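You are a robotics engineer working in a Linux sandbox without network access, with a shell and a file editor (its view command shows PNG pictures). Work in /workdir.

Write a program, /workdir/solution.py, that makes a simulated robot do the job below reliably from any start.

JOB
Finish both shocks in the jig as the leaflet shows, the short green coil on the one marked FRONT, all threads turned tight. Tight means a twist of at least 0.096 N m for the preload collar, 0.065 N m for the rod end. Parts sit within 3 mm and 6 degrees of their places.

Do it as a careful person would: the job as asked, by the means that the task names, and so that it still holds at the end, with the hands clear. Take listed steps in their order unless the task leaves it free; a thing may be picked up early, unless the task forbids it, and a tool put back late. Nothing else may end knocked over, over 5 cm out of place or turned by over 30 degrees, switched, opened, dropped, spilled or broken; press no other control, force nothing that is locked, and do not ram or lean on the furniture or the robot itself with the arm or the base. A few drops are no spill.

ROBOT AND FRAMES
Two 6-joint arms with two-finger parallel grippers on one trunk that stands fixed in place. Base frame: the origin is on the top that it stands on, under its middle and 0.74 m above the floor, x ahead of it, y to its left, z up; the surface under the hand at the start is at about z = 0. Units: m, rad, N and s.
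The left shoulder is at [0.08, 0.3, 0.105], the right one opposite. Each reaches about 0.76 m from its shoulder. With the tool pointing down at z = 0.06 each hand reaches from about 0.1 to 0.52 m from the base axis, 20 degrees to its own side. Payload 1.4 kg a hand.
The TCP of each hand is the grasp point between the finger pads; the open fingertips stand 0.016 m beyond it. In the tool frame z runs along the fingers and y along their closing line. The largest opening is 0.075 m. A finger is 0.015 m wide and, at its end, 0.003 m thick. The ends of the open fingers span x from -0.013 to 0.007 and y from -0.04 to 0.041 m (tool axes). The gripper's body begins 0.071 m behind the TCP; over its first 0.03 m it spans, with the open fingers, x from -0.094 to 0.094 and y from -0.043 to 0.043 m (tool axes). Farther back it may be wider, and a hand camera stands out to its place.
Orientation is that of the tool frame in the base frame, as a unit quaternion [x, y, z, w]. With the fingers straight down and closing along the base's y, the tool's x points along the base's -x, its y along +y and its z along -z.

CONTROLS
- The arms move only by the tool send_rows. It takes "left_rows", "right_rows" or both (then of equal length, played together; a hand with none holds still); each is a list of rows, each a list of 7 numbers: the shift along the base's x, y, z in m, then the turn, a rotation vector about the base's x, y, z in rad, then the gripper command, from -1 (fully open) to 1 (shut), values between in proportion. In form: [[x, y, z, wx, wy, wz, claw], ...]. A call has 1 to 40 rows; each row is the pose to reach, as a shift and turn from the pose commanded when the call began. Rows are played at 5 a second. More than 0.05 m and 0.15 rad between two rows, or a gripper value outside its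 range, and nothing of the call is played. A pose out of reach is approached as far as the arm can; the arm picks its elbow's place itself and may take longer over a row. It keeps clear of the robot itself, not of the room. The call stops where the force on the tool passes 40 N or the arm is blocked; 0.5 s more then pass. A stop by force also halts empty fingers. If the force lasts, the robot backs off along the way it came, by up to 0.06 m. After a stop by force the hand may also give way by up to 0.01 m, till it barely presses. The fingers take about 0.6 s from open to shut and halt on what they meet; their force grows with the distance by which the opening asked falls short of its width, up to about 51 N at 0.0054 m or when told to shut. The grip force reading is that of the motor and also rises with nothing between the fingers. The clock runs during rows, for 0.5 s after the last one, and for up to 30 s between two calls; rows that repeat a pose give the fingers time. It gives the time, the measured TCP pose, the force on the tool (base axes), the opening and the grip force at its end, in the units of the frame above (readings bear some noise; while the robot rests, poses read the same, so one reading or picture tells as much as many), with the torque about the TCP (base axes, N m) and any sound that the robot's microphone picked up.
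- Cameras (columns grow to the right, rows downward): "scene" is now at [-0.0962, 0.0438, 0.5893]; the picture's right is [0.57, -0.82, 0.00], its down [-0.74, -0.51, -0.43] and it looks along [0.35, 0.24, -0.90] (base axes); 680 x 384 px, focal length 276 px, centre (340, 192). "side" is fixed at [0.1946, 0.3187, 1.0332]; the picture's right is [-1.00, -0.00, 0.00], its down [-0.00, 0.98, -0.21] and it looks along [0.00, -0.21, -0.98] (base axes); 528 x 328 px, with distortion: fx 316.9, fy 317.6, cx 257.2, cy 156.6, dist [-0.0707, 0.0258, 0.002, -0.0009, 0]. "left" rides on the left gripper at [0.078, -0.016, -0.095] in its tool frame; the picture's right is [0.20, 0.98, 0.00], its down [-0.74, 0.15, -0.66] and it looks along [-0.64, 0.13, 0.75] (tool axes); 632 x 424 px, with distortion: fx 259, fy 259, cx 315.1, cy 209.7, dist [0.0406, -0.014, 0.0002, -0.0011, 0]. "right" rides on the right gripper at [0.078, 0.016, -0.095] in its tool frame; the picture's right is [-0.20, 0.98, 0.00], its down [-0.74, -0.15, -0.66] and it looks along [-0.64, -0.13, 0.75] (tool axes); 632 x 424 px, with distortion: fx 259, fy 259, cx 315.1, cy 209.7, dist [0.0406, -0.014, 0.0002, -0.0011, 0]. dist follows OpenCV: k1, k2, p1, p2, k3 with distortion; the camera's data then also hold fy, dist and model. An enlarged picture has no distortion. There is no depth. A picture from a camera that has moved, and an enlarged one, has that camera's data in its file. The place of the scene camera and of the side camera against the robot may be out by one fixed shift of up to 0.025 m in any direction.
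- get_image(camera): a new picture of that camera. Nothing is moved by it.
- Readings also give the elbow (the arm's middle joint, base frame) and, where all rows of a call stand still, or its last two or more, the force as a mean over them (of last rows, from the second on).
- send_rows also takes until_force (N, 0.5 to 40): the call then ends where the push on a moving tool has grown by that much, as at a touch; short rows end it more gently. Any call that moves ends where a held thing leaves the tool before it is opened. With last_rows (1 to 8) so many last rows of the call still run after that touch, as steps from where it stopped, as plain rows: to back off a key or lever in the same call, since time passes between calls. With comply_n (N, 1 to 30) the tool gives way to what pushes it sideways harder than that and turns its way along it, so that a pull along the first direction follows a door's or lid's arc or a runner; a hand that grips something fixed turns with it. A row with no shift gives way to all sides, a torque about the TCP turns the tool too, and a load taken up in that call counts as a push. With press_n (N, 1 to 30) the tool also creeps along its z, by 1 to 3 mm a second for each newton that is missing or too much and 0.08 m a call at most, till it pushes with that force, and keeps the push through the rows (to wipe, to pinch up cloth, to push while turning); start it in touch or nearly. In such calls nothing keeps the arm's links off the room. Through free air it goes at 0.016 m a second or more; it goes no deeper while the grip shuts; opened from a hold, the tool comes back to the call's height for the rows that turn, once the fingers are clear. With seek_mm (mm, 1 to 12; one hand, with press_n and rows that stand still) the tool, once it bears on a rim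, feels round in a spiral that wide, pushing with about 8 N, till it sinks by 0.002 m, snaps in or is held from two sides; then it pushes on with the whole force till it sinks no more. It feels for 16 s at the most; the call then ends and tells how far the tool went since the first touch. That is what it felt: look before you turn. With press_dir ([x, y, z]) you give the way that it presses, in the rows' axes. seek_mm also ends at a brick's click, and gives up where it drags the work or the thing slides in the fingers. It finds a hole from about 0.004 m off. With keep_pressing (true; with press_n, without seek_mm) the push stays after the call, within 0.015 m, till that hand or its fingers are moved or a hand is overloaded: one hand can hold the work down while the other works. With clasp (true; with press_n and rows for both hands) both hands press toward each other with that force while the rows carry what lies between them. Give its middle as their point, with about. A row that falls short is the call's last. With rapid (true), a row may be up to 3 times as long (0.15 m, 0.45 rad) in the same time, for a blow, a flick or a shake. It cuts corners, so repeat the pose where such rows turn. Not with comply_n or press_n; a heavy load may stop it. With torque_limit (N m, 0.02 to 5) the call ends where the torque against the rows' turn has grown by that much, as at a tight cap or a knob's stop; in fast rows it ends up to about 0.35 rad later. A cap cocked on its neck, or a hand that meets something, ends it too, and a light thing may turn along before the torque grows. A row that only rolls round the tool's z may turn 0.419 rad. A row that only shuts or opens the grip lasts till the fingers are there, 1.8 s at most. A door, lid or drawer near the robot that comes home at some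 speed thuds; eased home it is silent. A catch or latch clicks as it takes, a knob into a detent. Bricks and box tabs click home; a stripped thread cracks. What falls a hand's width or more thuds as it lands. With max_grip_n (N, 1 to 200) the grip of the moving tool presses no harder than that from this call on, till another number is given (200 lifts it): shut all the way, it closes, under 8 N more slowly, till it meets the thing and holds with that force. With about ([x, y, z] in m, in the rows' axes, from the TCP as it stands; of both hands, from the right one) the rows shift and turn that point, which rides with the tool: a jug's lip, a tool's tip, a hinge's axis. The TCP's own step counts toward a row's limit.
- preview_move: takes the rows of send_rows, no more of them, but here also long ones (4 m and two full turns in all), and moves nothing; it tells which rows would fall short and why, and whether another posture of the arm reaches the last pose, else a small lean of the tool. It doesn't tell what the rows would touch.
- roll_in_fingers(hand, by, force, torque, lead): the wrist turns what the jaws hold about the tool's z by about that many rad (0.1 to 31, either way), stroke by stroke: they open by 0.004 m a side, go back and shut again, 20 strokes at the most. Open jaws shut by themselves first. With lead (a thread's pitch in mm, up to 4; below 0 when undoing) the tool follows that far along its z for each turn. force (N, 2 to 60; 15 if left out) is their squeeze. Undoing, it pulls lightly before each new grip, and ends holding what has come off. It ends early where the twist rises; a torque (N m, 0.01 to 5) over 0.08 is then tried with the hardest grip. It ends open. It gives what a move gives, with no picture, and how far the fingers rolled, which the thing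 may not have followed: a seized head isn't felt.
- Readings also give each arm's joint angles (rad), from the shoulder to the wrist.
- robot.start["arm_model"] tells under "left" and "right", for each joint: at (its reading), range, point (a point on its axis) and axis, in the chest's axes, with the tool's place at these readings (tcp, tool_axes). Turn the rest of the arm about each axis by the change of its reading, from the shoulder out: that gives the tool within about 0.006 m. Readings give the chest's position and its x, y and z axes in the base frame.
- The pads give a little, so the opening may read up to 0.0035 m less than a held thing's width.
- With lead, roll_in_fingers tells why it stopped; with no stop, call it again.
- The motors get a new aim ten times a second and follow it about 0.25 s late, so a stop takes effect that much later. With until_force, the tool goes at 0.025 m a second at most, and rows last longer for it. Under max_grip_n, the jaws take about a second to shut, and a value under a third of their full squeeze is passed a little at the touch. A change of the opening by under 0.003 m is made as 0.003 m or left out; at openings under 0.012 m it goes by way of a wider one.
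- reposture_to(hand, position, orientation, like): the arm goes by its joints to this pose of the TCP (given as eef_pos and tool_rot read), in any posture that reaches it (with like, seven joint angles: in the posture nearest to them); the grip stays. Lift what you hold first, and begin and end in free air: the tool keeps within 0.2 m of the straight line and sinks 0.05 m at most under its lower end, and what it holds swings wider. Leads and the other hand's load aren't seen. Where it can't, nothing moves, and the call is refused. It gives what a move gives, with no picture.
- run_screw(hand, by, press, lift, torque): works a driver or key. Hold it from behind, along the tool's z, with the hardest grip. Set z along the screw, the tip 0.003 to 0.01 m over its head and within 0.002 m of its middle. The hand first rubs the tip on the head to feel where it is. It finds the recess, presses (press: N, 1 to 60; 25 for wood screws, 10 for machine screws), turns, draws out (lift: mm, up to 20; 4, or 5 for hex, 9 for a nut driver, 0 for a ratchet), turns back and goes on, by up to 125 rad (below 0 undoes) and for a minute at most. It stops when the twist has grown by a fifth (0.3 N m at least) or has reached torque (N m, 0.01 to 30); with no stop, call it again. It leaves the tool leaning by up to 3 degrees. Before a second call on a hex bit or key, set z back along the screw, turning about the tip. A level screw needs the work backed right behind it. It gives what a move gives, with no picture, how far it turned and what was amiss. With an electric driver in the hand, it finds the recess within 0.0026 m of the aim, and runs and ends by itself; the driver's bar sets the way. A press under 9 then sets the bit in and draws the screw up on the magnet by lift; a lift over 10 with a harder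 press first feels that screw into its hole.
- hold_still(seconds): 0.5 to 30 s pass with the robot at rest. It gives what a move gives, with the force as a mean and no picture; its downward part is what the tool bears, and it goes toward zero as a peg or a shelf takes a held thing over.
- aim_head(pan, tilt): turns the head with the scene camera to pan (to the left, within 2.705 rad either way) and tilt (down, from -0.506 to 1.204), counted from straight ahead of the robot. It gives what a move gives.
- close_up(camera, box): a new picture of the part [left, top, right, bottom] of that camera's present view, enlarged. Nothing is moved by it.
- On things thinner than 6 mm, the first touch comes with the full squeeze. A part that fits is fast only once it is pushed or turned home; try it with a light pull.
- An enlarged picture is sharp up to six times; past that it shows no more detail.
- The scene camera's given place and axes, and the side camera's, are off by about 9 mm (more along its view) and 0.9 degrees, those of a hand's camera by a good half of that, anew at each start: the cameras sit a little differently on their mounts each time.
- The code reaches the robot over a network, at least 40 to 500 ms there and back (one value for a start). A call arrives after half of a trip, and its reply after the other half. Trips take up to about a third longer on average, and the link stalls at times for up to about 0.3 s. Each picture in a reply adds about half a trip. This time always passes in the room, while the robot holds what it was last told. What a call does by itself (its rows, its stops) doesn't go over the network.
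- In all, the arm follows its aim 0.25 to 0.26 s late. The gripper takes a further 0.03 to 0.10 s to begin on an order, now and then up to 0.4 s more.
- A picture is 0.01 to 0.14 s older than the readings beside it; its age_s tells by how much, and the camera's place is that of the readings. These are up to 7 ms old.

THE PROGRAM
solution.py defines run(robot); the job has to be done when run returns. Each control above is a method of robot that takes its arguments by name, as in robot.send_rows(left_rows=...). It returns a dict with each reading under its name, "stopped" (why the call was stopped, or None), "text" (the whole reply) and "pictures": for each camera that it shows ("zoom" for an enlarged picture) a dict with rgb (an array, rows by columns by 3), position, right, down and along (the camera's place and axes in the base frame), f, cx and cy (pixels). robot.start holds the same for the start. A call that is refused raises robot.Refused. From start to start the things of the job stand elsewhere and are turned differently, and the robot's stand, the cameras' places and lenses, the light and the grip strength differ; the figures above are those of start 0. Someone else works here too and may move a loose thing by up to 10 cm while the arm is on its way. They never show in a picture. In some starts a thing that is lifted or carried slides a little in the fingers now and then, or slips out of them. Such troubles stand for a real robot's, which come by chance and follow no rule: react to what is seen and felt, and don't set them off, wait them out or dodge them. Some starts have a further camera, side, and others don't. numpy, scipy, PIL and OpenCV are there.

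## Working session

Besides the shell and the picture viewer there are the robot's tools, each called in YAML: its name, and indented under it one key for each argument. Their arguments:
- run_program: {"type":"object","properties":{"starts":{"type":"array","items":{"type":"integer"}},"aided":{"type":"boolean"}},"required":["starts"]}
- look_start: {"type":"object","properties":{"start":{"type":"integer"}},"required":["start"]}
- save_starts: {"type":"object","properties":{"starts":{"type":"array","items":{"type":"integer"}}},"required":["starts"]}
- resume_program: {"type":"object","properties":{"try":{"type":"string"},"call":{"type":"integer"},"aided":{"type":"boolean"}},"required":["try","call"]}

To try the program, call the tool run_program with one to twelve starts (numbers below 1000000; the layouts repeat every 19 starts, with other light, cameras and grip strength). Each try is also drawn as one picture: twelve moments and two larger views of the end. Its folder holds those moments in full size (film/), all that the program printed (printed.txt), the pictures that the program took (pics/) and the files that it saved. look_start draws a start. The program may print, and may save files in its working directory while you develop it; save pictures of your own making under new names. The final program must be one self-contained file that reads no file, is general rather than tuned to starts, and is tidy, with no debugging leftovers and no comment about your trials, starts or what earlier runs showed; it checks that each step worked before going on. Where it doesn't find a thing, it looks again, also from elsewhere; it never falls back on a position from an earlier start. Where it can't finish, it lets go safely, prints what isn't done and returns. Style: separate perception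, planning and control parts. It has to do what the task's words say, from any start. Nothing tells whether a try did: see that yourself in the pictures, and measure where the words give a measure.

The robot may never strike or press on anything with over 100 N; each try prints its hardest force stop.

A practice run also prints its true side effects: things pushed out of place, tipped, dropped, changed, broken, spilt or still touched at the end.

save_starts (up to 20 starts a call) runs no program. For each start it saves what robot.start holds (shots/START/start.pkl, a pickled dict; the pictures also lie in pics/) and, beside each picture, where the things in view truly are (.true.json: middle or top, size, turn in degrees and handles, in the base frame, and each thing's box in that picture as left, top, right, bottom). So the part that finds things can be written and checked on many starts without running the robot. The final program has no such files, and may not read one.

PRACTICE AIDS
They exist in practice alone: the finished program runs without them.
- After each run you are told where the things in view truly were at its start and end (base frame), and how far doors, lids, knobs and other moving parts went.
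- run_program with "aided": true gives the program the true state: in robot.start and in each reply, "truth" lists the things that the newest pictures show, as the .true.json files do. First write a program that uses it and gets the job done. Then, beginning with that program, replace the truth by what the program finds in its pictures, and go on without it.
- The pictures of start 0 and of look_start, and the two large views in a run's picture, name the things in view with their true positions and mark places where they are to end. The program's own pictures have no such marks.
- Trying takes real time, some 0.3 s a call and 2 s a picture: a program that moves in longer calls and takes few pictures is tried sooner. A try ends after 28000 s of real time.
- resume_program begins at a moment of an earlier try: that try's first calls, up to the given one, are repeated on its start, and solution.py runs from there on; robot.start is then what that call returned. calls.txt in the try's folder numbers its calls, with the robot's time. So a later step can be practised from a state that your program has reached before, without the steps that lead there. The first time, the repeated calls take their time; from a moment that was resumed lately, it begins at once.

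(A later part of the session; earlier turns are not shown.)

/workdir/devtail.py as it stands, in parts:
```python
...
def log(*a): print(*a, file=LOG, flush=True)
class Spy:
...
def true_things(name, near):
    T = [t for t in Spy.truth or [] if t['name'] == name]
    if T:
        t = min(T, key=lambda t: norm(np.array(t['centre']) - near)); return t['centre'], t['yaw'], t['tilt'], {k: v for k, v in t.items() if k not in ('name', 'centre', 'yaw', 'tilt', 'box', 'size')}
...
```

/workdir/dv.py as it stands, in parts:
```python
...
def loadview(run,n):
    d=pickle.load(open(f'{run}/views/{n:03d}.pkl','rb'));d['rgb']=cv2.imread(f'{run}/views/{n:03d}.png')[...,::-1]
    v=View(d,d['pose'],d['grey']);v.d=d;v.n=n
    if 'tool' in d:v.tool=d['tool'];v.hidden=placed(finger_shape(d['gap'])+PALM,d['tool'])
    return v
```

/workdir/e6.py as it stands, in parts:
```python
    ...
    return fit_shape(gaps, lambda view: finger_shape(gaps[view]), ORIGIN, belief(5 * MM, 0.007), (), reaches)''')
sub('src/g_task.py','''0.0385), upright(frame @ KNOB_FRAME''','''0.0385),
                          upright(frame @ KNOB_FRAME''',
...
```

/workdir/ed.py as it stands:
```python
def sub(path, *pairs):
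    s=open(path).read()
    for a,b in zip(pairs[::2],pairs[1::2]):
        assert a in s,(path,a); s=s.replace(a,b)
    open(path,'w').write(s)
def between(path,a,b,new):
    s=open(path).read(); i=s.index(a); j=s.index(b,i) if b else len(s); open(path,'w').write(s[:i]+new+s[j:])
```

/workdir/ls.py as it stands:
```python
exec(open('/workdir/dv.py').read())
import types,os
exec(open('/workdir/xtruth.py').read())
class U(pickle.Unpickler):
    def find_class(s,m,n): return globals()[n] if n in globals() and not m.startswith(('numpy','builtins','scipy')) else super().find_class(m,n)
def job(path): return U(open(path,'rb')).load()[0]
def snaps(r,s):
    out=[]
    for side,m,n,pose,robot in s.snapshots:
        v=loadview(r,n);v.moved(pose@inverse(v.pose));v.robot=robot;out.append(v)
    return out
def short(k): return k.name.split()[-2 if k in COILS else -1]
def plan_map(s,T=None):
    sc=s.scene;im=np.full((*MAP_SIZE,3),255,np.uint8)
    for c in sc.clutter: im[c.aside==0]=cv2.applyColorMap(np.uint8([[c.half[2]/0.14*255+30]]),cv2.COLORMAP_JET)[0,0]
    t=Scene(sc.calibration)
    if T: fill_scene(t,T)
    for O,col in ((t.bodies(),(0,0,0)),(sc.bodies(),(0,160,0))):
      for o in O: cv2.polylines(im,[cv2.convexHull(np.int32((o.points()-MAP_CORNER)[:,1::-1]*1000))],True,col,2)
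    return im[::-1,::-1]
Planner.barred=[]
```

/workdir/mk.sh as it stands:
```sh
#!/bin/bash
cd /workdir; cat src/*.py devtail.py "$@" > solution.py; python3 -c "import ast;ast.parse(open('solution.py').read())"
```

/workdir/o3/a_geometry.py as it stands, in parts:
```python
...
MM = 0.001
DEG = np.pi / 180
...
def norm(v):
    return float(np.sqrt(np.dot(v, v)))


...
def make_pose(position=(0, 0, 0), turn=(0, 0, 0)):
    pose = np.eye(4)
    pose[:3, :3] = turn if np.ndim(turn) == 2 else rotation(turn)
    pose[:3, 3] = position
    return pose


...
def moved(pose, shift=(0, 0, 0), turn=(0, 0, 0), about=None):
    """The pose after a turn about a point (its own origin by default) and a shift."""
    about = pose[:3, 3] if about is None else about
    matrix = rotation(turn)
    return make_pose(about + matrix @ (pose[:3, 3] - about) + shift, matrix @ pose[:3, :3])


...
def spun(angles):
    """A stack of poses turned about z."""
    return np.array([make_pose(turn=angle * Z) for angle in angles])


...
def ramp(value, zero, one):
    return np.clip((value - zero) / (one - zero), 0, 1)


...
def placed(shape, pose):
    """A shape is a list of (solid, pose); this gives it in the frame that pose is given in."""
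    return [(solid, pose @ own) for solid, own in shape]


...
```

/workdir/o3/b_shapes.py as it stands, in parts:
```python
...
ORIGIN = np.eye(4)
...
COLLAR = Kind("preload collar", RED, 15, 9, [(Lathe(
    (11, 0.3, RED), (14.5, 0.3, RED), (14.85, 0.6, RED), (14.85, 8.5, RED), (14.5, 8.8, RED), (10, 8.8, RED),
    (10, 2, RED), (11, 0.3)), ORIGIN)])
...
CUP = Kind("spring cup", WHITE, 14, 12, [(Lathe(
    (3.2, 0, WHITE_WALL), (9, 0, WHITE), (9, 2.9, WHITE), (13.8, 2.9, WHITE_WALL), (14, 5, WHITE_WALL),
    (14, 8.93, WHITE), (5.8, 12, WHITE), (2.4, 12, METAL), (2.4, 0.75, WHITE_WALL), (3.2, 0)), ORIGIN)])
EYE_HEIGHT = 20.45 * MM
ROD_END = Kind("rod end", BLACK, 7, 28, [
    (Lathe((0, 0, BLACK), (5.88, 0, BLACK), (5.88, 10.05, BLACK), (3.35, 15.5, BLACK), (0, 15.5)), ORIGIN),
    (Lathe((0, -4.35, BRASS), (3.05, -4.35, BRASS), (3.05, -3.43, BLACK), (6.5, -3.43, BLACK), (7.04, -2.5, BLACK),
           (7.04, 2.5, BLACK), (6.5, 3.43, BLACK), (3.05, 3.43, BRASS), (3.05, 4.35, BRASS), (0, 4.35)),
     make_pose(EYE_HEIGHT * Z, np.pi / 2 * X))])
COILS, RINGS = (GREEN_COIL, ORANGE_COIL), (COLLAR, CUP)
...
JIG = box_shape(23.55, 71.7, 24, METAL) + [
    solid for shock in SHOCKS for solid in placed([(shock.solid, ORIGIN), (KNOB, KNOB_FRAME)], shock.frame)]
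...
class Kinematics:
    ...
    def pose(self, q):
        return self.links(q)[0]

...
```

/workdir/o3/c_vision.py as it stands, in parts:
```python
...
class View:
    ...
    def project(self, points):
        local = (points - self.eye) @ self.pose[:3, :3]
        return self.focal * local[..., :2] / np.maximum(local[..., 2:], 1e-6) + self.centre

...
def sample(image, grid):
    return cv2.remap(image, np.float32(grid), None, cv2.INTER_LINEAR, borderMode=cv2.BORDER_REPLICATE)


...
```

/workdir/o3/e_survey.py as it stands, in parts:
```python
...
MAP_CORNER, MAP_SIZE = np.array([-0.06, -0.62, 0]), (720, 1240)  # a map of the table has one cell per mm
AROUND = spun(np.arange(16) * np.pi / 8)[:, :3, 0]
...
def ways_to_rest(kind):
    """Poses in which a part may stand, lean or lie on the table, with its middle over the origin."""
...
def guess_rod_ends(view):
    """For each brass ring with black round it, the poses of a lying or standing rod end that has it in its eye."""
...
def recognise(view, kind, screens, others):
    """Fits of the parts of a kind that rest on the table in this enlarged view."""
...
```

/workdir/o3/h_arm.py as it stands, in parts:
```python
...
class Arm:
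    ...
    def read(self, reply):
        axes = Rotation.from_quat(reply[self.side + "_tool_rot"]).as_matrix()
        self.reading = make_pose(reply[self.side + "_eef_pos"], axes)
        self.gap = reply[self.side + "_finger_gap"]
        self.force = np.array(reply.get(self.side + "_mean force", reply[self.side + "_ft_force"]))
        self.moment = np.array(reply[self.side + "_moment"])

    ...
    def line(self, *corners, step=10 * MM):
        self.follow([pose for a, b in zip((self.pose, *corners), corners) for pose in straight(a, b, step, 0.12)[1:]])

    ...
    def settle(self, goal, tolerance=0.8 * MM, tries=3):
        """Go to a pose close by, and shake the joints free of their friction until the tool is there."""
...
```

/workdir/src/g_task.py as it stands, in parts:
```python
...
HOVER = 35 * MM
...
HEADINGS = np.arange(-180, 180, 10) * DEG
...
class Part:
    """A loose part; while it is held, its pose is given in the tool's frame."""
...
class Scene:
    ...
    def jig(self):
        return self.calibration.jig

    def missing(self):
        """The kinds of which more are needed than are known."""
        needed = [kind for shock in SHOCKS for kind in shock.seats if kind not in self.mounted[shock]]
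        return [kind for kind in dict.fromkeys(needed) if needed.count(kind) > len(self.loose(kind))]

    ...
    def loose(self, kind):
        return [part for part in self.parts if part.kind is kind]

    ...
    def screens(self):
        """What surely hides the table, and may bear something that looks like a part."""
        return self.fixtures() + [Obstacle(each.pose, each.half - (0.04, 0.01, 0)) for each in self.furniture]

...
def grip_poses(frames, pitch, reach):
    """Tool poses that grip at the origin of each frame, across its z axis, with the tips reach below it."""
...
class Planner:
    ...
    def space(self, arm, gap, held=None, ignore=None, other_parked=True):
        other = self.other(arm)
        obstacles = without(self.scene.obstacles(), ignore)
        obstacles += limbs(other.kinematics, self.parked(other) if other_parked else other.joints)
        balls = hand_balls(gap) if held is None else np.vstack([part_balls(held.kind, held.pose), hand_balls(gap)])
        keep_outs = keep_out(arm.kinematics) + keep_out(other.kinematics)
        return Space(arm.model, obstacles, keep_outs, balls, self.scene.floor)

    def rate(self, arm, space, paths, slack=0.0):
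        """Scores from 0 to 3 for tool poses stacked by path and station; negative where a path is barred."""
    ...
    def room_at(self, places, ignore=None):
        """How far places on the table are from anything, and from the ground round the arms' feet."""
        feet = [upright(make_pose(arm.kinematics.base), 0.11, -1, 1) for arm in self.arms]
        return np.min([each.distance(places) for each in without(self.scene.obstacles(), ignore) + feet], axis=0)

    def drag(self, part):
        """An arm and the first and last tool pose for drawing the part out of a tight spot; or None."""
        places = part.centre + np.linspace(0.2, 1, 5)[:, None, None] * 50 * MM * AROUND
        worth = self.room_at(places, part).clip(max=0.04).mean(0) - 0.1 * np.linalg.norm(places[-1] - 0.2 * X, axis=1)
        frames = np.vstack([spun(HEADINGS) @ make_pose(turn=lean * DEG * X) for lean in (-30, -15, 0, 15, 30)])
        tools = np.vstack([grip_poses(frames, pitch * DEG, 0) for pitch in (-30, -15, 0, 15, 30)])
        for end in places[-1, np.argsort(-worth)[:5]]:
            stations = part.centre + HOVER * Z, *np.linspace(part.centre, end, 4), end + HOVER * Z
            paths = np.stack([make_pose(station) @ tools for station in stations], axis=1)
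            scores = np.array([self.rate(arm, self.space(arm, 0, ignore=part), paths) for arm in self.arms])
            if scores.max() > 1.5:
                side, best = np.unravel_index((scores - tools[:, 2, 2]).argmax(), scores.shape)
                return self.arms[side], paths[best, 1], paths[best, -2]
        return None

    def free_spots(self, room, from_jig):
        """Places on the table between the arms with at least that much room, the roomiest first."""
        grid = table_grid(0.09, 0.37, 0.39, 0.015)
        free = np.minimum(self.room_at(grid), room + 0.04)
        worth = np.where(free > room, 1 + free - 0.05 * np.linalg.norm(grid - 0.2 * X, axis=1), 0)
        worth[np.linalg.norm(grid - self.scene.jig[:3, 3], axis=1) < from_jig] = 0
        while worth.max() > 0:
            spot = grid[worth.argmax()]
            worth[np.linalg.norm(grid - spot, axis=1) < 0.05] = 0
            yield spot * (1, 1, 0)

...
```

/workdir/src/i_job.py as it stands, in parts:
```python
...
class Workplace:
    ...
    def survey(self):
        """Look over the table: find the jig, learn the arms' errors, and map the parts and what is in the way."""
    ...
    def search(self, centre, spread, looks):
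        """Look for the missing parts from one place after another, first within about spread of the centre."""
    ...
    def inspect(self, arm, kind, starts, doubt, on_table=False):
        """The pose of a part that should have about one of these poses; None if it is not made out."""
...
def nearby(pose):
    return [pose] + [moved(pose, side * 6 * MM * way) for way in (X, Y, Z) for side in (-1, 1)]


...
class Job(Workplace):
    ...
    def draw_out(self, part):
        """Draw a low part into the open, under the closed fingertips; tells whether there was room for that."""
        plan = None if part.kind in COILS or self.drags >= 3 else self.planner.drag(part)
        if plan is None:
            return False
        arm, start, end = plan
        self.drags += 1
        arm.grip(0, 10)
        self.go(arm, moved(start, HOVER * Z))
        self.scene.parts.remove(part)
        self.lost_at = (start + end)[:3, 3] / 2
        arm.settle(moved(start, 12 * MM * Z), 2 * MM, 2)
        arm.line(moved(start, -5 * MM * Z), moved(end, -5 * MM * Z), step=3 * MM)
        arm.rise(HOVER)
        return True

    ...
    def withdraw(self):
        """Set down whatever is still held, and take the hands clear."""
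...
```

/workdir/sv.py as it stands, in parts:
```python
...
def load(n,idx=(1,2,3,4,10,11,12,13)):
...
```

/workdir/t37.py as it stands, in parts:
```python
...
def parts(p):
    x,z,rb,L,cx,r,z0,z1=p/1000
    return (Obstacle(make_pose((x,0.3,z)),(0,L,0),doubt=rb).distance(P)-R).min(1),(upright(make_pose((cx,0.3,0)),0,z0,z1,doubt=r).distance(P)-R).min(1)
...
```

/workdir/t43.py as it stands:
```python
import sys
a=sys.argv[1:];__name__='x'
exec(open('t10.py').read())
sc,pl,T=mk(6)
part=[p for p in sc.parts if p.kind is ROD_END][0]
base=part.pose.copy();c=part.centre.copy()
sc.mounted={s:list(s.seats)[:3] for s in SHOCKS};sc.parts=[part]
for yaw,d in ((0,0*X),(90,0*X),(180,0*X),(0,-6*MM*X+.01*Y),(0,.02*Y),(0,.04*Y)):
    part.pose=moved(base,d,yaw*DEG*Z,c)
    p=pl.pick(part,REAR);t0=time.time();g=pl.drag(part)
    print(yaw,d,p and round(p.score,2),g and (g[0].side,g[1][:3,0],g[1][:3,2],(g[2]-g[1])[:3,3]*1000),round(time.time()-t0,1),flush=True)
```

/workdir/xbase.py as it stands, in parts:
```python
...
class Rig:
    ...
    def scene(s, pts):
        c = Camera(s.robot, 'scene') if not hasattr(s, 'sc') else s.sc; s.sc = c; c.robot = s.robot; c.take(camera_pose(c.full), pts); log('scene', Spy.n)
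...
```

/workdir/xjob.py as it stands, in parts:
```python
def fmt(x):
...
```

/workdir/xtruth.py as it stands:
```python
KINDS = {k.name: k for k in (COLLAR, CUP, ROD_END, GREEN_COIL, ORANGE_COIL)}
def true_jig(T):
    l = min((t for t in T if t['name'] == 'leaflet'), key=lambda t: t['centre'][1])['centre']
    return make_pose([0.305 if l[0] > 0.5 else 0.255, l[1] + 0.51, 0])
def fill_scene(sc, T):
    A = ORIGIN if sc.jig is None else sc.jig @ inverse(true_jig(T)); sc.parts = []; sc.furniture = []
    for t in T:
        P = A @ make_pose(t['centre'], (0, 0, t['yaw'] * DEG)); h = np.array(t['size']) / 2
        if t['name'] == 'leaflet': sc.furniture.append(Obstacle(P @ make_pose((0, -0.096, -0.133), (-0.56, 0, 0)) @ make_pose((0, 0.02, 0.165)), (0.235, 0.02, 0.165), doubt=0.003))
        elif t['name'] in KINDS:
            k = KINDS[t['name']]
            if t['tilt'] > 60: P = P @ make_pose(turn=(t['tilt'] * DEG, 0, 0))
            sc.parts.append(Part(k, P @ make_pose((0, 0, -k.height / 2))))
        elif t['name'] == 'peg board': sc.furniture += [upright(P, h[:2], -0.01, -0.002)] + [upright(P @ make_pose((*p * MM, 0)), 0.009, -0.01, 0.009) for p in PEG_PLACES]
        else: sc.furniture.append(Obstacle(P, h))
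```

View /workdir/v/a.png

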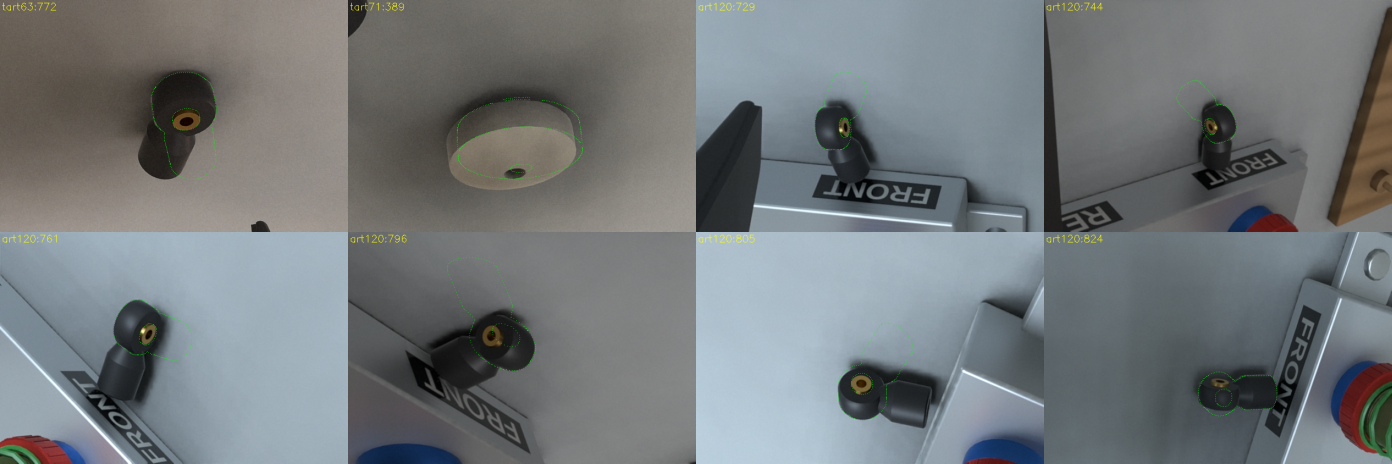

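```bash
cd /workdir && grep -c "draw_out" src/i_job.py && cat > t45.py <<'E'
# recognise rod ends again in all search close-ups that had a rod end fit
exec(open('ls.py').read())
import re
out={};t0=time.time()
for r in sorted(glob.glob('runs/038_start57')+glob.glob('runs/039_*')):
    s=job(r+'/survey.pkl');L=open(r+'/log.txt').read().split('\n');ns=[];insearch=False
    for l in L:
        if ' > ' in l: insearch=' > search' in l
        if insearch and 'fit_part rod end' in l: ns.append(int(l.split()[0]))
    for n in sorted(set(ns)):
        v=loadview(r,n)
        out[r[5:],n]=[(round(f.support,2),tuple((f.pose[:3,3]*1000).round()),round(abs(f.pose[2,1]),1)) for f in recognise(v,ROD_END,s.scene.screens(),placed(JIG,s.scene.jig))]
pickle.dump(out,open(sys.argv[1],'wb'));print(len(out),sum(map(bool,out.values())),time.time()-t0)
E
python3 t45.py v/old.pkl; python3 - <<'E'
exec(open('ed.py').read())
between('src/e_survey.py','''    tilts, step = ((98,), 20)''','''    poses = np.array(poses) @''','''    tilts, step = ((0, 98), 20) if kind is ROD_END else ((54, 66, 78, 90), 10) if kind in COILS else ((22, 90), 40)
    leans = [make_pose(turn=tilt * DEG * X) for tilt in tilts] + [make_pose(turn=86 * DEG * Y)] * (kind is ROD_END)
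    poses = [ORIGIN] + [heading @ lean for lean in leans for heading in spun(np.arange(0, 360, step) * DEG)]
''')
between('src/e_survey.py','''def guess_rod_ends''','''    black, colour''','''def guess_rod_ends(view):
    """For each brass ring with black round it, the poses in which a rod end has it in its eye and covers black."""
    level, rests = 9 * MM, ways_to_rest(ROD_END)
''')
between('src/e_survey.py','''        ring = MAP_CORNER + np.r_[MM * cell, level]''','''def guess_by_outline''','''        ring, poses = MAP_CORNER + np.r_[MM * cell, level], rests.copy()
        sight, across, along, feet = view.eye - ring, *np.moveaxis(poses[:, :3, 1:], -1, 0)
        faces = feet + EYE_HEIGHT * along + 4.5 * MM * across * np.sign(across @ sight)[:, None]
        feet += ring + sight * (faces[:, 2:] - level) / sight[2] - faces
        sockets = view.project(feet + np.array([5, 9, 13])[:, None, None] * MM * along)
        poses = poses[np.median(sample(black, sockets), axis=0) > 0.3]
        if len(poses) and np.median(sample(black, view.project(ring + 5.5 * MM * AROUND)[None])) > 0.5:
            yield poses


''')
E
python3 t45.py v/new.pkl; python3 - <<'E'
import pickle
a=pickle.load(open('/workdir/v/old.pkl','rb'));b=pickle.load(open('/workdir/v/new.pkl','rb'))
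f=lambda L:[(float(s),tuple(map(int,p)),float(e)) for s,p,e in L]
for k in a:
    if len(a[k])!=len(b[k]) or any(abs(x[0]-y[0])>.1 for x,y in zip(a[k],b[k])): print(k,f(a[k]),f(b[k]))
E
cat bench.py t20.py | head -70
```

```text
2
69 34 57.11624312400818
69 67 81.28044605255127
('038_start57', 506) [(0.9, (419, 68, 8), 1.0)] [(0.9, (419, 68, 8), 1.0), (0.85, (475, 55, 7), 0.0)]
('038_start57', 520) [(0.88, (419, 66, 7), 1.0)] [(0.87, (419, 66, 7), 1.0), (0.73, (476, 50, 6), 0.0)]
('038_start57', 644) [] [(0.75, (476, 60, 6), 0.1)]
('038_start57', 651) [] [(0.97, (478, 54, 3), 0.0)]
('038_start57', 657) [] [(0.68, (481, 52, 7), 0.0)]
('038_start57', 668) [] [(0.79, (477, 52, 5), 0.0)]
('038_start57', 675) [] [(0.92, (478, 53, 3), 0.0)]
('038_start57', 681) [] [(0.82, (477, 55, 6), 0.0)]
('038_start57', 686) [] [(0.84, (475, 56, 6), 0.0)]
('038_start57', 701) [] [(0.62, (477, 49, 7), 0.0)]
('038_start57', 704) [] [(0.89, (479, 55, 4), 0.0)]
('038_start57', 710) [] [(0.71, (474, 58, 7), 0.0)]
('038_start57', 713) [] [(0.78, (475, 54, 7), 0.0)]
('038_start57', 720) [] [(0.84, (478, 54, 4), 0.0)]
('039_start120', 729) [] [(0.79, (293, 39, 7), 0.0)]
('039_start120', 733) [] [(0.91, (290, 41, 7), 0.0)]
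('039_start120', 737) [] [(0.7, (292, 40, 9), 0.0)]
('039_start120', 740) [] [(0.71, (291, 44, 6), 0.0)]
('039_start120', 744) [] [(0.73, (293, 43, 4), 0.0)]
('039_start120', 747) [] [(0.93, (293, 41, 9), 0.0)]
('039_start120', 753) [] [(0.73, (291, 39, 12), 0.0)]
('039_start120', 757) [] [(0.81, (291, 41, 6), 0.0)]
('039_start120', 761) [] [(0.67, (289, 42, 6), 0.0)]
('039_start120', 768) [] [(0.76, (292, 41, 10), 0.0)]
('039_start120', 774) [] [(0.77, (292, 42, 7), 0.0)]
('039_start120', 796) [] [(0.8, (292, 39, 6), 0.0)]
('039_start120', 800) [] [(0.78, (291, 40, 5), 0.0)]
('039_start120', 805) [] [(0.69, (291, 43, 5), 0.0)]
('039_start120', 811) [] [(0.79, (293, 38, 11), 0.0)]
('039_start120', 818) [] [(0.75, (293, 40, 4), 0.0)]
('039_start120', 824) [] [(0.83, (293, 37, 7), 0.0)]
('039_start120', 830) [] [(0.82, (291, 41, 4), 0.0)]
('039_start120', 836) [] [(0.79, (291, 40, 7), 0.0)]
('039_start120', 843) [] [(0.8, (295, 38, 5), 0.0)]
('039_start120', 850) [] [(0.78, (292, 37, 11), 0.0)]
exec(open('ls.py').read())
import re
def runs(pat='0[23]*'):
    for r in sorted(glob.glob('runs/'+pat)):
        if r[5:8]>='028' and os.path.exists(r+'/survey.pkl'):
            s=job(r+'/survey.pkl')
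            if not getattr(s,'T',None): continue
            t=Scene(s.calibration);fill_scene(t,s.T);V=[]
            for side,m,n,pose,robot in s.snapshots:
                v=loadview(r,n);v.moved(s.arms[side=='right'].model.camera(m)@inverse(v.pose));v.robot=robot;V.append(v)
            yield r,s,t,V
def visible(v,p,t):
    if norm(p.centre-v.eye)>.45 or unit(v.eye-p.centre)[2]<.4: return False
    pts=np.vstack(hulls(placed(p.kind.shape,p.pose)));u=v.project(pts)
    if not v.contains(u,3).all() or covered(v,[o.points() for o in v.robot],1)[u[:,1].astype(int),u[:,0].astype(int)].any(): return False
    line=np.linspace(pts[::5],v.eye,40)[2:]
    return all((o.distance(line)+o.doubt).min()>0 for o in t.bodies() if o.owner is not p)
exec(open('bench.py').read())
import collections
tot=collections.defaultdict(lambda:np.zeros(3,int));t0=time.time()
for r,s,t,V in list(runs())[int(sys.argv[1])::2] if 0 else (x for i,x in enumerate(runs()) if i%2==int(sys.argv[1])):
    hit=collections.defaultdict(list);s.scene.parts=[]
    for v in V:
        B=s.scene.screens()+v.robot
        for kind in KINDS.values():
            if sys.argv[2:] and short(kind) not in sys.argv[2:]: continue
            vis=[p for p in t.loose(kind) if visible(v,p,t)]
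            if not vis: continue
            G=[Part(kind,g[0]).centre for g in guess_parts(v,kind,B)];G=[g for g in G if norm(g-v.eye)<SIGHT]
            near=lambda g,p:norm(np.cross(unit(g-v.eye),p.centre-v.eye))<.02
            for p in vis: ok=any(near(g,p) for g in G);hit[p].append(v.n if ok else -v.n);tot[short(kind)]+=(ok,1,0)
            tot[short(kind)][2]+=sum(not any(near(g,p) for p in t.loose(kind)) for g in G)
    for p,h in hit.items():
        if np.mean(np.array(h)>0)<.6: print(r[5:],short(p.kind),(p.centre*1000).round(),h)
print(dict(tot),time.time()-t0)
```

```bash
cd /workdir; cat two.sh; (timeout 550 python3 t20.py 0 end > v/r0.txt & timeout 550 python3 t20.py 1 end > v/r1.txt; wait); cat v/r0.txt v/r1.txt | cut -c1-150; cat x10.py; cat devtail.py | head -60
```

```text
#!/bin/bash
s=$1; shift; (OMP_NUM_THREADS=1 python3 $s 0 "$@" > /tmp/a1 2>&1 & OMP_NUM_THREADS=1 python3 $s 1 "$@" > /tmp/a2 2>&1; wait); cat /tmp/a1 /tmp/a2
028_start53 end [221. 109.  14.] [-6, 9, 11, -32, -35, -38, 77, 99, -113]
031_start53 end [219. 109.  14.] [9, 11, -32, -35, -38, -96, 112]
034_start53 end [219. 109.  14.] [-6, 9, 11, -32, -35, -38, 74, 93, -98, 104]
{'end': array([287, 311,   5])} 38.295860052108765
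029_start43 end [189. -44.   6.] [-10, -12, 33, 36, 68, -76, 82, -85]
030_start53 end [219. 109.  14.] [9, 11, -32, -35, -38, 81, -107, -133]
032_start53 end [219. 109.  14.] [9, 11, -32, -35, -38, 84, 89, -105, -107, 117]
033_start53 end [219. 109.  14.] [9, 11, -32, -35, -38, 88, 95]
038_start65 end [107. -86.   6.] [10, -13, 34, 103, -106, -119]
038_start69 end [119. 207.   6.] [-72, 89]
038_start72 end [220. 109.  14.] [9, 11, -35, -38, -73, -79, -89, 92, -100, 108]
039_start57 end [  70. -121.    6.] [10, -91, -134]
{'end': array([274, 308,   4])} 38.75615382194519

def run(robot):
    robot = Spy(robot); s = Job(robot); t0 = time.process_time()
    try: s.survey()
    except Exception: log(traceback.format_exc())
    s.T = robot.start.get('truth'); s.snapshots = [(a.side, m, v.n, v.pose, r) for a, m, v, r in s.snapshots]; save(s, 'survey'); log('cpu', time.process_time() - t0, 't', Spy.last['time_s'])

# ---- development scaffolding ----
import pickle, time, os, traceback
np.set_printoptions(precision=2, suppress=True, linewidth=170)
SC = np.array([1000] * 3 + [180 / np.pi] * 3)
LOG = open('log.txt', 'w')
def log(*a): print(*a, file=LOG, flush=True)
class Spy:
    n = 0
    last = None
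    truth = None
    def __init__(s, rb): _register(); s.rb = rb; s.start = rb.start; s.Refused = rb.Refused
    def __getattr__(s, name):
        if name.startswith('__'): raise AttributeError(name)
        def f(**k):
            r = getattr(s.rb, name)(**k); Spy.n += 1
            if 'time_s' in r: Spy.last = r
            if 'zoom' in r.get('pictures', {}): cv2.imwrite(f'views/{Spy.n:03d}.png', r['pictures']['zoom']['rgb'][..., ::-1], [cv2.IMWRITE_PNG_COMPRESSION, 1])
            if r.get('truth'): Spy.truth = r['truth']
            odd = [l for l in r['text'].split('\n') if not l.startswith(('time_s', 'left_', 'right_', 'chest', 'head', 'taken', 'stops so far')) and 'joints allow' not in l and 'of its own' not in l]
            if odd or r['stopped']: log('  !!', Spy.n, name, r['stopped'], odd)
            return r
        return f
    def __reduce__(s): return (int, ())
def true_things(name, near):
    T = [t for t in Spy.truth or [] if t['name'] == name]
    if T:
        t = min(T, key=lambda t: norm(np.array(t['centre']) - near)); return t['centre'], t['yaw'], t['tilt'], {k: v for k, v in t.items() if k not in ('name', 'centre', 'yaw', 'tilt', 'box', 'size')}
_look = Arm.look
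os.makedirs('views', exist_ok=True)
def look_logged(self, points=None):
    v = _look(self, points); v.n = Spy.n
    pickle.dump(dict(side=self.side, pose=v.pose, tool=self.pose, gap=self.gap, grey=self.camera.grey, f=v.focal, cx=v.centre[0] + .5, cy=v.centre[1] + .5, motors=self.motors), open(f'views/{Spy.n:03d}.pkl', 'wb'))
    return v
Arm.look = look_logged

import sys, types
def _register():
    m = types.ModuleType(__name__); m.__dict__.update(globals()); sys.modules[__name__] = m
Kind.__reduce__ = Shock.__reduce__ = lambda s: [n for n, v in globals().items() if v is s and n.isupper()][0]
```

```bash
cd /workdir && cat > x13.py <<'E'
def run(robot):
    robot = Spy(robot); s = Job(robot)
    try:
        s.survey()
        for kind in (ROD_END, CUP, COLLAR):
            part = min(s.scene.loose(kind), key=lambda p: norm(p.centre - s.scene.jig[:3, 3]))
            robot.get_image(camera='scene'); a = true_things(kind.name, part.centre)
            s.scene.mounted = {k: list(k.seats)[:3] for k in SHOCKS}; s.drags = 0
            ok = s.draw_out(part)
            s.scene.mounted = {k: [] for k in SHOCKS}
            if ok:
                want = 2 * (s.lost_at - part.centre); s.search(s.lost_at, .12, 8)
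                print(kind.name, (want * 1000).round(), ((s.scene.parts[-1].centre - part.centre) * 1000).round(), s.scene.parts[-1].pose[2, 1:3], fmt(s.scene.missing()))
            else: print(kind.name, 'no plan')
        s.withdraw()
    except Exception: log(traceback.format_exc()); print('CRASH')
E
./mk.sh xtruth.py xjob.py x13.py
```

```text
(no output)
```

run_program:
  starts: [63,120,66,74]
  aided: true

```text
start 63: the program ran to its end; ended at 190 s after 120 calls; force stops 0; side effects: none; picture: runs/040_start63/film.png
truly, at the start (base frame, m): short green coil middle [0.23, -0.138, 0.042], turned -79.0 degrees; spring cup middle [0.349, -0.126, 0.006], turned 154.0 degrees; long orange coil middle [0.307, 0.175, 0.05], turned -117.0 degrees; spring cup middle [0.313, 0.301, 0.006], turned -99.0 degrees; preload collar middle [0.252, 0.009, 0.005], turned 72.0 degrees; rod end middle [0.344, -0.01, 0.006], turned 35.0 degrees; preload collar middle [0.177, 0.214, 0.005], turned -10.0 degrees; rod end middle [0.366, 0.235, 0.006], turned 89.0 degrees; stripped gear middle [0.309, -0.335, 0.02], turned -90.0 degrees; gear board middle [0.265, -0.335, 0.011], turned -90.0 degrees; peg board middle [0.285, 0.188, 0.01], turned -90.0 degrees; new gear middle [0.221, -0.335, 0.02], turned -90.0 degrees; mug middle [0.57, 0.4, 0.048], turned 130.0 degrees; leaflet middle [0.529, -0.5, 0.133], turned -90.0 degrees; peg board middle [0.198, -0.172, 0.01], turned -79.0 degrees; leaflet middle [0.534, -0.008, 0.133], turned -87.0 degrees
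truly, at the end (base frame, m): short green coil middle [0.23, -0.138, 0.042], turned -79.0 degrees; spring cup middle [0.331, -0.12, 0.006], turned 150.0 degrees; long orange coil middle [0.307, 0.175, 0.05], turned -117.0 degrees; spring cup middle [0.313, 0.301, 0.006], turned -99.0 degrees; preload collar middle [0.217, 0.009, 0.005], turned 69.0 degrees; rod end middle [0.344, -0.01, 0.006], turned 35.0 degrees; preload collar middle [0.177, 0.214, 0.005], turned -10.0 degrees; rod end middle [0.366, 0.235, 0.006], turned 89.0 degrees; stripped gear middle [0.309, -0.335, 0.02], turned -90.0 degrees; new gear middle [0.221, -0.335, 0.02], turned -90.0 degrees; gear board middle [0.265, -0.335, 0.011], turned -90.0 degrees; peg board middle [0.285, 0.188, 0.01], turned -90.0 degrees; peg board middle [0.198, -0.172, 0.01], turned -79.0 degrees; leaflet middle [0.529, -0.5, 0.133], turned -90.0 degrees; mug middle [0.57, 0.4, 0.048], turned 130.0 degrees; scrap tray middle [0.332, -0.67, 0.012], turned -90.0 degrees
rod end [41. 44. 33.] [-1.  4. -1.] [ 0.99 -0.1 ] []
spring cup [-51.  -8.  31.] [-18.  10.  -0.] [-0.  1.] []
preload collar [-58.   2.  31.] [-34.   1.   1.] [-0.01  1.  ] []

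start 120: the program ran to its end; ended at 206 s after 121 calls; force stops 0; side effects: none; picture: runs/040_start120/film.png
truly, at the start (base frame, m): short green coil middle [0.23, -0.138, 0.042], turned -79.0 degrees; spring cup middle [0.349, -0.126, 0.006], turned 154.0 degrees; long orange coil middle [0.307, 0.175, 0.05], turned -117.0 degrees; spring cup middle [0.313, 0.301, 0.006], turned -99.0 degrees; preload collar middle [0.252, 0.009, 0.005], turned 72.0 degrees; rod end middle [0.344, -0.01, 0.006], turned 35.0 degrees; preload collar middle [0.177, 0.214, 0.005], turned -10.0 degrees; rod end middle [0.366, 0.235, 0.006], turned 89.0 degrees; stripped gear middle [0.309, -0.335, 0.02], turned -90.0 degrees; gear board middle [0.265, -0.335, 0.011], turned -90.0 degrees; peg board middle [0.285, 0.188, 0.01], turned -90.0 degrees; mug middle [0.57, 0.4, 0.048], turned 130.0 degrees; leaflet middle [0.529, -0.5, 0.133], turned -90.0 degrees; peg board middle [0.198, -0.172, 0.01], turned -79.0 degrees; leaflet middle [0.534, -0.008, 0.133], turned -87.0 degrees; scrap tray middle [0.332, -0.67, 0.012], turned -90.0 degrees
truly, at the end (base frame, m): short green coil middle [0.23, -0.138, 0.042], turned -79.0 degrees; spring cup middle [0.318, -0.118, 0.006], turned 153.0 degrees; long orange coil middle [0.307, 0.175, 0.05], turned -117.0 degrees; spring cup middle [0.313, 0.301, 0.006], turned -99.0 degrees; preload collar middle [0.215, 0.01, 0.005], turned 74.0 degrees; rod end middle [0.344, -0.01, 0.006], turned 35.0 degrees; preload collar middle [0.177, 0.214, 0.005], turned -10.0 degrees; rod end middle [0.366, 0.235, 0.006], turned 89.0 degrees; stripped gear middle [0.309, -0.335, 0.02], turned -90.0 degrees; gear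 board middle [0.265, -0.335, 0.011], turned -90.0 degrees; peg board middle [0.285, 0.188, 0.01], turned -90.0 degrees; peg board middle [0.198, -0.172, 0.01], turned -79.0 degrees; leaflet middle [0.529, -0.5, 0.133], turned -90.0 degrees; mug middle [0.57, 0.4, 0.048], turned 130.0 degrees; scrap tray middle [0.332, -0.67, 0.012], turned -90.0 degrees; leaflet middle [0.534, -0.008, 0.133], turned -87.0 degrees
rod end no plan
spring cup [-51.  -8.  31.] [-32.   9.  -0.] [-0.01  1.  ] []
preload collar [-58.   2.  31.] [-35.   3.   1.] [-0.  1.] []

start 66: the program ran to its end; ended at 236 s after 151 calls; force stops 0; side effects: none; picture: runs/040_start66/film.png
truly, at the start (base frame, m): short green coil middle [0.344, -0.115, 0.034], turned -143.0 degrees; spring cup middle [0.384, -0.248, 0.006], turned -101.0 degrees; long orange coil middle [0.385, 0.171, 0.05], turned 52.0 degrees; spring cup middle [0.194, 0.102, 0.006], turned -91.0 degrees; preload collar middle [0.222, -0.093, 0.005], turned 98.0 degrees; rod end middle [0.081, -0.132, 0.006], turned -5.0 degrees; preload collar middle [0.225, 0.012, 0.005], turned 130.0 degrees; rod end middle [0.265, -0.04, 0.006], turned 24.0 degrees; stripped gear middle [0.309, -0.385, 0.02], turned -90.0 degrees; peg board middle [0.332, 0.185, 0.01], turned -115.0 degrees; peg board middle [0.285, -0.218, 0.01], turned -90.0 degrees; gear board middle [0.265, -0.385, 0.011], turned -90.0 degrees; mug middle [0.57, 0.35, 0.048], turned 130.0 degrees; new gear middle [0.221, -0.385, 0.02], turned -90.0 degrees; leaflet middle [0.529, -0.55, 0.133], turned -90.0 degrees; leaflet middle [0.549, 0.007, 0.133], turned -89.0 degrees
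truly, at the end (base frame, m): short green coil middle [0.344, -0.115, 0.034], turned -143.0 degrees; spring cup middle [0.384, -0.248, 0.006], turned -101.0 degrees; long orange coil middle [0.385, 0.171, 0.05], turned 52.0 degrees; spring cup middle [0.101, 0.121, 0.006], turned -95.0 degrees; preload collar middle [0.207, -0.056, 0.005], turned 101.0 degrees; rod end middle [0.081, -0.132, 0.006], turned -5.0 degrees; preload collar middle [0.225, 0.012, 0.005], turned 130.0 degrees; rod end middle [0.254, -0.043, 0.007], turned 107.0 degrees; stripped gear middle [0.309, -0.385, 0.02], turned -90.0 degrees; new gear middle [0.221, -0.385, 0.02], turned -90.0 degrees; gear board middle [0.265, -0.385, 0.011], turned -90.0 degrees; peg board middle [0.285, -0.218, 0.01], turned -90.0 degrees; peg board middle [0.332, 0.185, 0.01], turned -115.0 degrees; leaflet middle [0.529, -0.55, 0.133], turned -90.0 degrees; mug middle [0.57, 0.35, 0.048], turned 130.0 degrees; leaflet middle [0.549, 0.007, 0.133], turned -89.0 degrees
rod end [-59.   1.  31.] [-10.  -5.   3.] [-0.02  0.04] []
spring cup [-21. -50.  35.] [-93.  21.   1.] [0.01 1.  ] []
preload collar [-26.  53.  33.] [-14.  36.   0.] [0. 1.] []

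start 74: the program ran to its end; ended at 201 s after 119 calls; force stops 0; side effects: none; picture: runs/040_start74/film.png
truly, at the start (base frame, m): short green coil middle [0.321, -0.183, 0.042], turned 151.0 degrees; spring cup middle [0.341, -0.072, 0.006], turned 138.0 degrees; long orange coil middle [0.211, 0.24, 0.013], turned -21.0 degrees; spring cup middle [0.171, -0.089, 0.006], turned -58.0 degrees; preload collar middle [0.242, 0.035, 0.005], turned -136.0 degrees; rod end middle [0.365, -0.013, 0.006], turned -172.0 degrees; preload collar middle [0.359, 0.107, 0.005], turned -95.0 degrees; rod end middle [0.25, -0.055, 0.006], turned -114.0 degrees; stripped gear middle [0.309, -0.335, 0.02], turned -90.0 degrees; gear board middle [0.265, -0.335, 0.011], turned -90.0 degrees; peg board middle [0.294, -0.173, 0.01], turned -83.0 degrees; new gear middle [0.221, -0.335, 0.02], turned -90.0 degrees; mug middle [0.57, 0.4, 0.048], turned 130.0 degrees; leaflet middle [0.529, -0.5, 0.133], turned -90.0 degrees; leaflet middle [0.526, 0.054, 0.133], turned -90.0 degrees; peg board middle [0.155, 0.144, 0.01], turned -110.0 degrees
truly, at the end (base frame, m): short green coil middle [0.321, -0.183, 0.042], turned 151.0 degrees; spring cup middle [0.386, -0.081, 0.006], turned 131.0 degrees; long orange coil middle [0.211, 0.24, 0.013], turned -21.0 degrees; spring cup middle [0.171, -0.089, 0.006], turned -58.0 degrees; preload collar middle [0.207, 0.02, 0.005], turned -134.0 degrees; rod end middle [0.366, -0.012, 0.006], turned -171.0 degrees; preload collar middle [0.359, 0.107, 0.005], turned -95.0 degrees; rod end middle [0.25, -0.055, 0.006], turned -114.0 degrees; stripped gear middle [0.309, -0.335, 0.02], turned -90.0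 degrees; new gear middle [0.221, -0.335, 0.02], turned -90.0 degrees; gear board middle [0.265, -0.335, 0.011], turned -90.0 degrees; peg board middle [0.294, -0.173, 0.01], turned -83.0 degrees; peg board middle [0.155, 0.144, 0.01], turned -110.0 degrees; leaflet middle [0.529, -0.5, 0.133], turned -90.0 degrees; mug middle [0.57, 0.4, 0.048], turned 130.0 degrees; leaflet middle [0.526, 0.054, 0.133], turned -90.0 degrees
rod end [23. 61. 34.] [ 3. -3.  1.] [ 0.98 -0.17] []
spring cup [ 40. -27.  33.] [43. -8. -0.] [0. 1.] []
preload collar [-54. -15.  31.] [-36. -12.  -0.] [0.01 1.  ] []
```

```bash
cd /workdir; for s in 63 74 66; do grep -E "settle|follow" runs/040_start$s/log.txt | sed 's/  */ /g' | cut -c1-140 | head -3; done; ls runs/040_start63/film; sed -n '88,104p' runs/040_start63/calls.txt | cut -c1-100
```

```text
93 settle -> [ 0.3 0.4 1.4 -0.1 -0.2 0.1]
94 follow -> lag [-1.4 -1.5 0.3] j[ 6 4 -5 4 4 2] F[-5.4 3.4 -0.8] M[-0.03 -0.07 0.01] gap 0.0
95 follow -> lag [-1.9 0.6 -9.6] j[ 1 -18 -10 7 0 1] F[-0.3 0.1 -1.4] M[ 0.01 -0.05 0. ] gap 0.0
92 settle -> [-0.5 1.1 1.2 0.1 0.1 0.1]
93 follow -> lag [ 1.3 -6.3 -1.8] j[ 8 -10 4 20 -7 10] F[ 2.3 -0.8 0.6] M[-0.01 0. 0.04] gap 0.0
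94 follow -> lag [-1.4 -0.1 -8.6] j[ 1 -13 -15 17 -1 0] F[ 0.3 -0.4 -1.6] M[-0.04 -0.07 0.03] gap 0.0
116 settle -> [-1.1 -0.5 1.2 0.1 -0.1 0. ]
117 follow -> lag [8.1 2.4 0.2] j[ 10 -10 8 14 -20 15] F[1.6 1.7 2. ] M[-0.05 0.01 0.03] gap 0.0
118 follow -> lag [ 0.6 -2.1 -5.4] j[ 4 -14 -6 5 -1 2] F[ 0.2 -0.1 -1.4] M[ 0.03 -0.02 -0.01] gap 0.0
00_0s.png
01_17s.png
02_30s.png
03_46s.png
04_67s.png
05_79s.png
06_95s.png
07_109s.png
08_125s.png
09_145s.png
10_160s.png
11_190s.png
88 109.2 s close_up
89 109.4 s close_up
90 110.7 s get_image
91 117.4 s send_rows
92 122.0 s send_rows
93 125.0 s send_rows
94 130.4 s send_rows
95 131.8 s send_rows
96 134.9 s send_rows
97 135.0 s close_up
98 135.2 s close_up
99 136.3 s get_image
100 142.9 s send_rows
101 145.5 s send_rows
102 147.9 s send_rows
103 150.7 s send_rows
104 156.1 s send_rows
```

```bash
cd /workdir && python3 - <<'E'
exec(open('ed.py').read())
between('src/g_task.py','''    def drag(self, part):''','''    def free_spots''','''    def drag(self, part):
        """An arm and the first and last tool pose for drawing the part out of a tight spot; or None."""
        places = part.centre + np.linspace(10 * MM, 50 * MM, 5)[:, None, None] * AROUND
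        worth = self.room_at(places, part).clip(max=0.04).mean(0) - 0.1 * np.linalg.norm(places[-1] - 0.2 * X, axis=1)
        frames = np.vstack([spun(HEADINGS) @ make_pose(turn=lean * DEG * X) for lean in range(-30, 31, 15)])
        tools = np.vstack([grip_poses(frames, pitch * DEG, 0) for pitch in range(-45, 46, 15)])
        best, best_score = None, 0
        for way, behind, arm in itertools.product(AROUND[np.argsort(-worth)[:3]], (8, 4), self.arms):
            stations = part.centre + np.outer((-behind, -behind, 15, 40, 40), MM * way)
            stations[[0, -1]] += HOVER * Z
            paths = np.stack([make_pose(station) @ tools for station in stations], axis=1)
            openness = self.openness(arm, part.centre, (paths[:, 0] @ arm.model.mount)[:, :3, 3], part)
            scores = self.rate(arm, self.space(arm, 0, ignore=part), paths) * (ramp(openness, 0, 0.3) + behind / 8)
            if scores.max() > best_score:
                best, best_score = (arm, *paths[scores.argmax(), [1, -2]]), scores.max()
        return best

''')
sub('src/i_job.py','''        arm.settle(moved(start, 12 * MM * Z), 2 * MM, 2)
        arm.line(moved(start, -5 * MM * Z), moved(end, -5 * MM * Z), step=3 * MM)
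''','''        seen = self.inspect(arm, part.kind, nearby(part.pose)[:5], 5 * MM, on_table=True)
        shift = 0 * Z if seen is None else np.clip(Part(part.kind, seen).centre - part.centre, -8 * MM, 8 * MM)
        arm.settle(moved(start, shift + 12 * MM * Z))
        arm.line(*(moved(pose, shift - 3 * MM * Z) for pose in (start, end)), step=3 * MM)
''','''"""Draw a low part into the open, under the closed fingertips;''','''"""Draw a low part into the open with the closed fingertips;''')
sub('x13.py','(ROD_END, CUP, COLLAR)','(ROD_END,)')
E
timeout 500 python3 t43.py; ./mk.sh xtruth.py xjob.py x13.py
```

```text
0 [0. 0. 0.] None ('left', array([-0.13,  0.87, -0.48]), array([-0.22, -0.5 , -0.84]), array([48.,  0.,  0.])) 9.6
90 [0. 0. 0.] -1.17 ('left', array([-0.13,  0.87, -0.48]), array([-0.22, -0.5 , -0.84]), array([48.,  0.,  0.])) 9.2
180 [0. 0. 0.] None ('left', array([-0.13,  0.87, -0.48]), array([-0.22, -0.5 , -0.84]), array([48.,  0.,  0.])) 10.1
0 [-0.01  0.01  0.  ] None ('right', array([ 0.02, -0.88, -0.48]), array([-0.31,  0.45, -0.84]), array([40.65, 16.84,  0.  ])) 10.8
0 [0.   0.02 0.  ] 2.56 ('left', array([-0.39,  0.88, -0.25]), array([-0.15, -0.33, -0.93]), array([40.65, 16.84,  0.  ])) 9.5
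0 [0.   0.04 0.  ] 2.71 ('right', array([-0.13, -0.87, -0.48]), array([-0.22,  0.5 , -0.84]), array([48.,  0.,  0.])) 10.3
```

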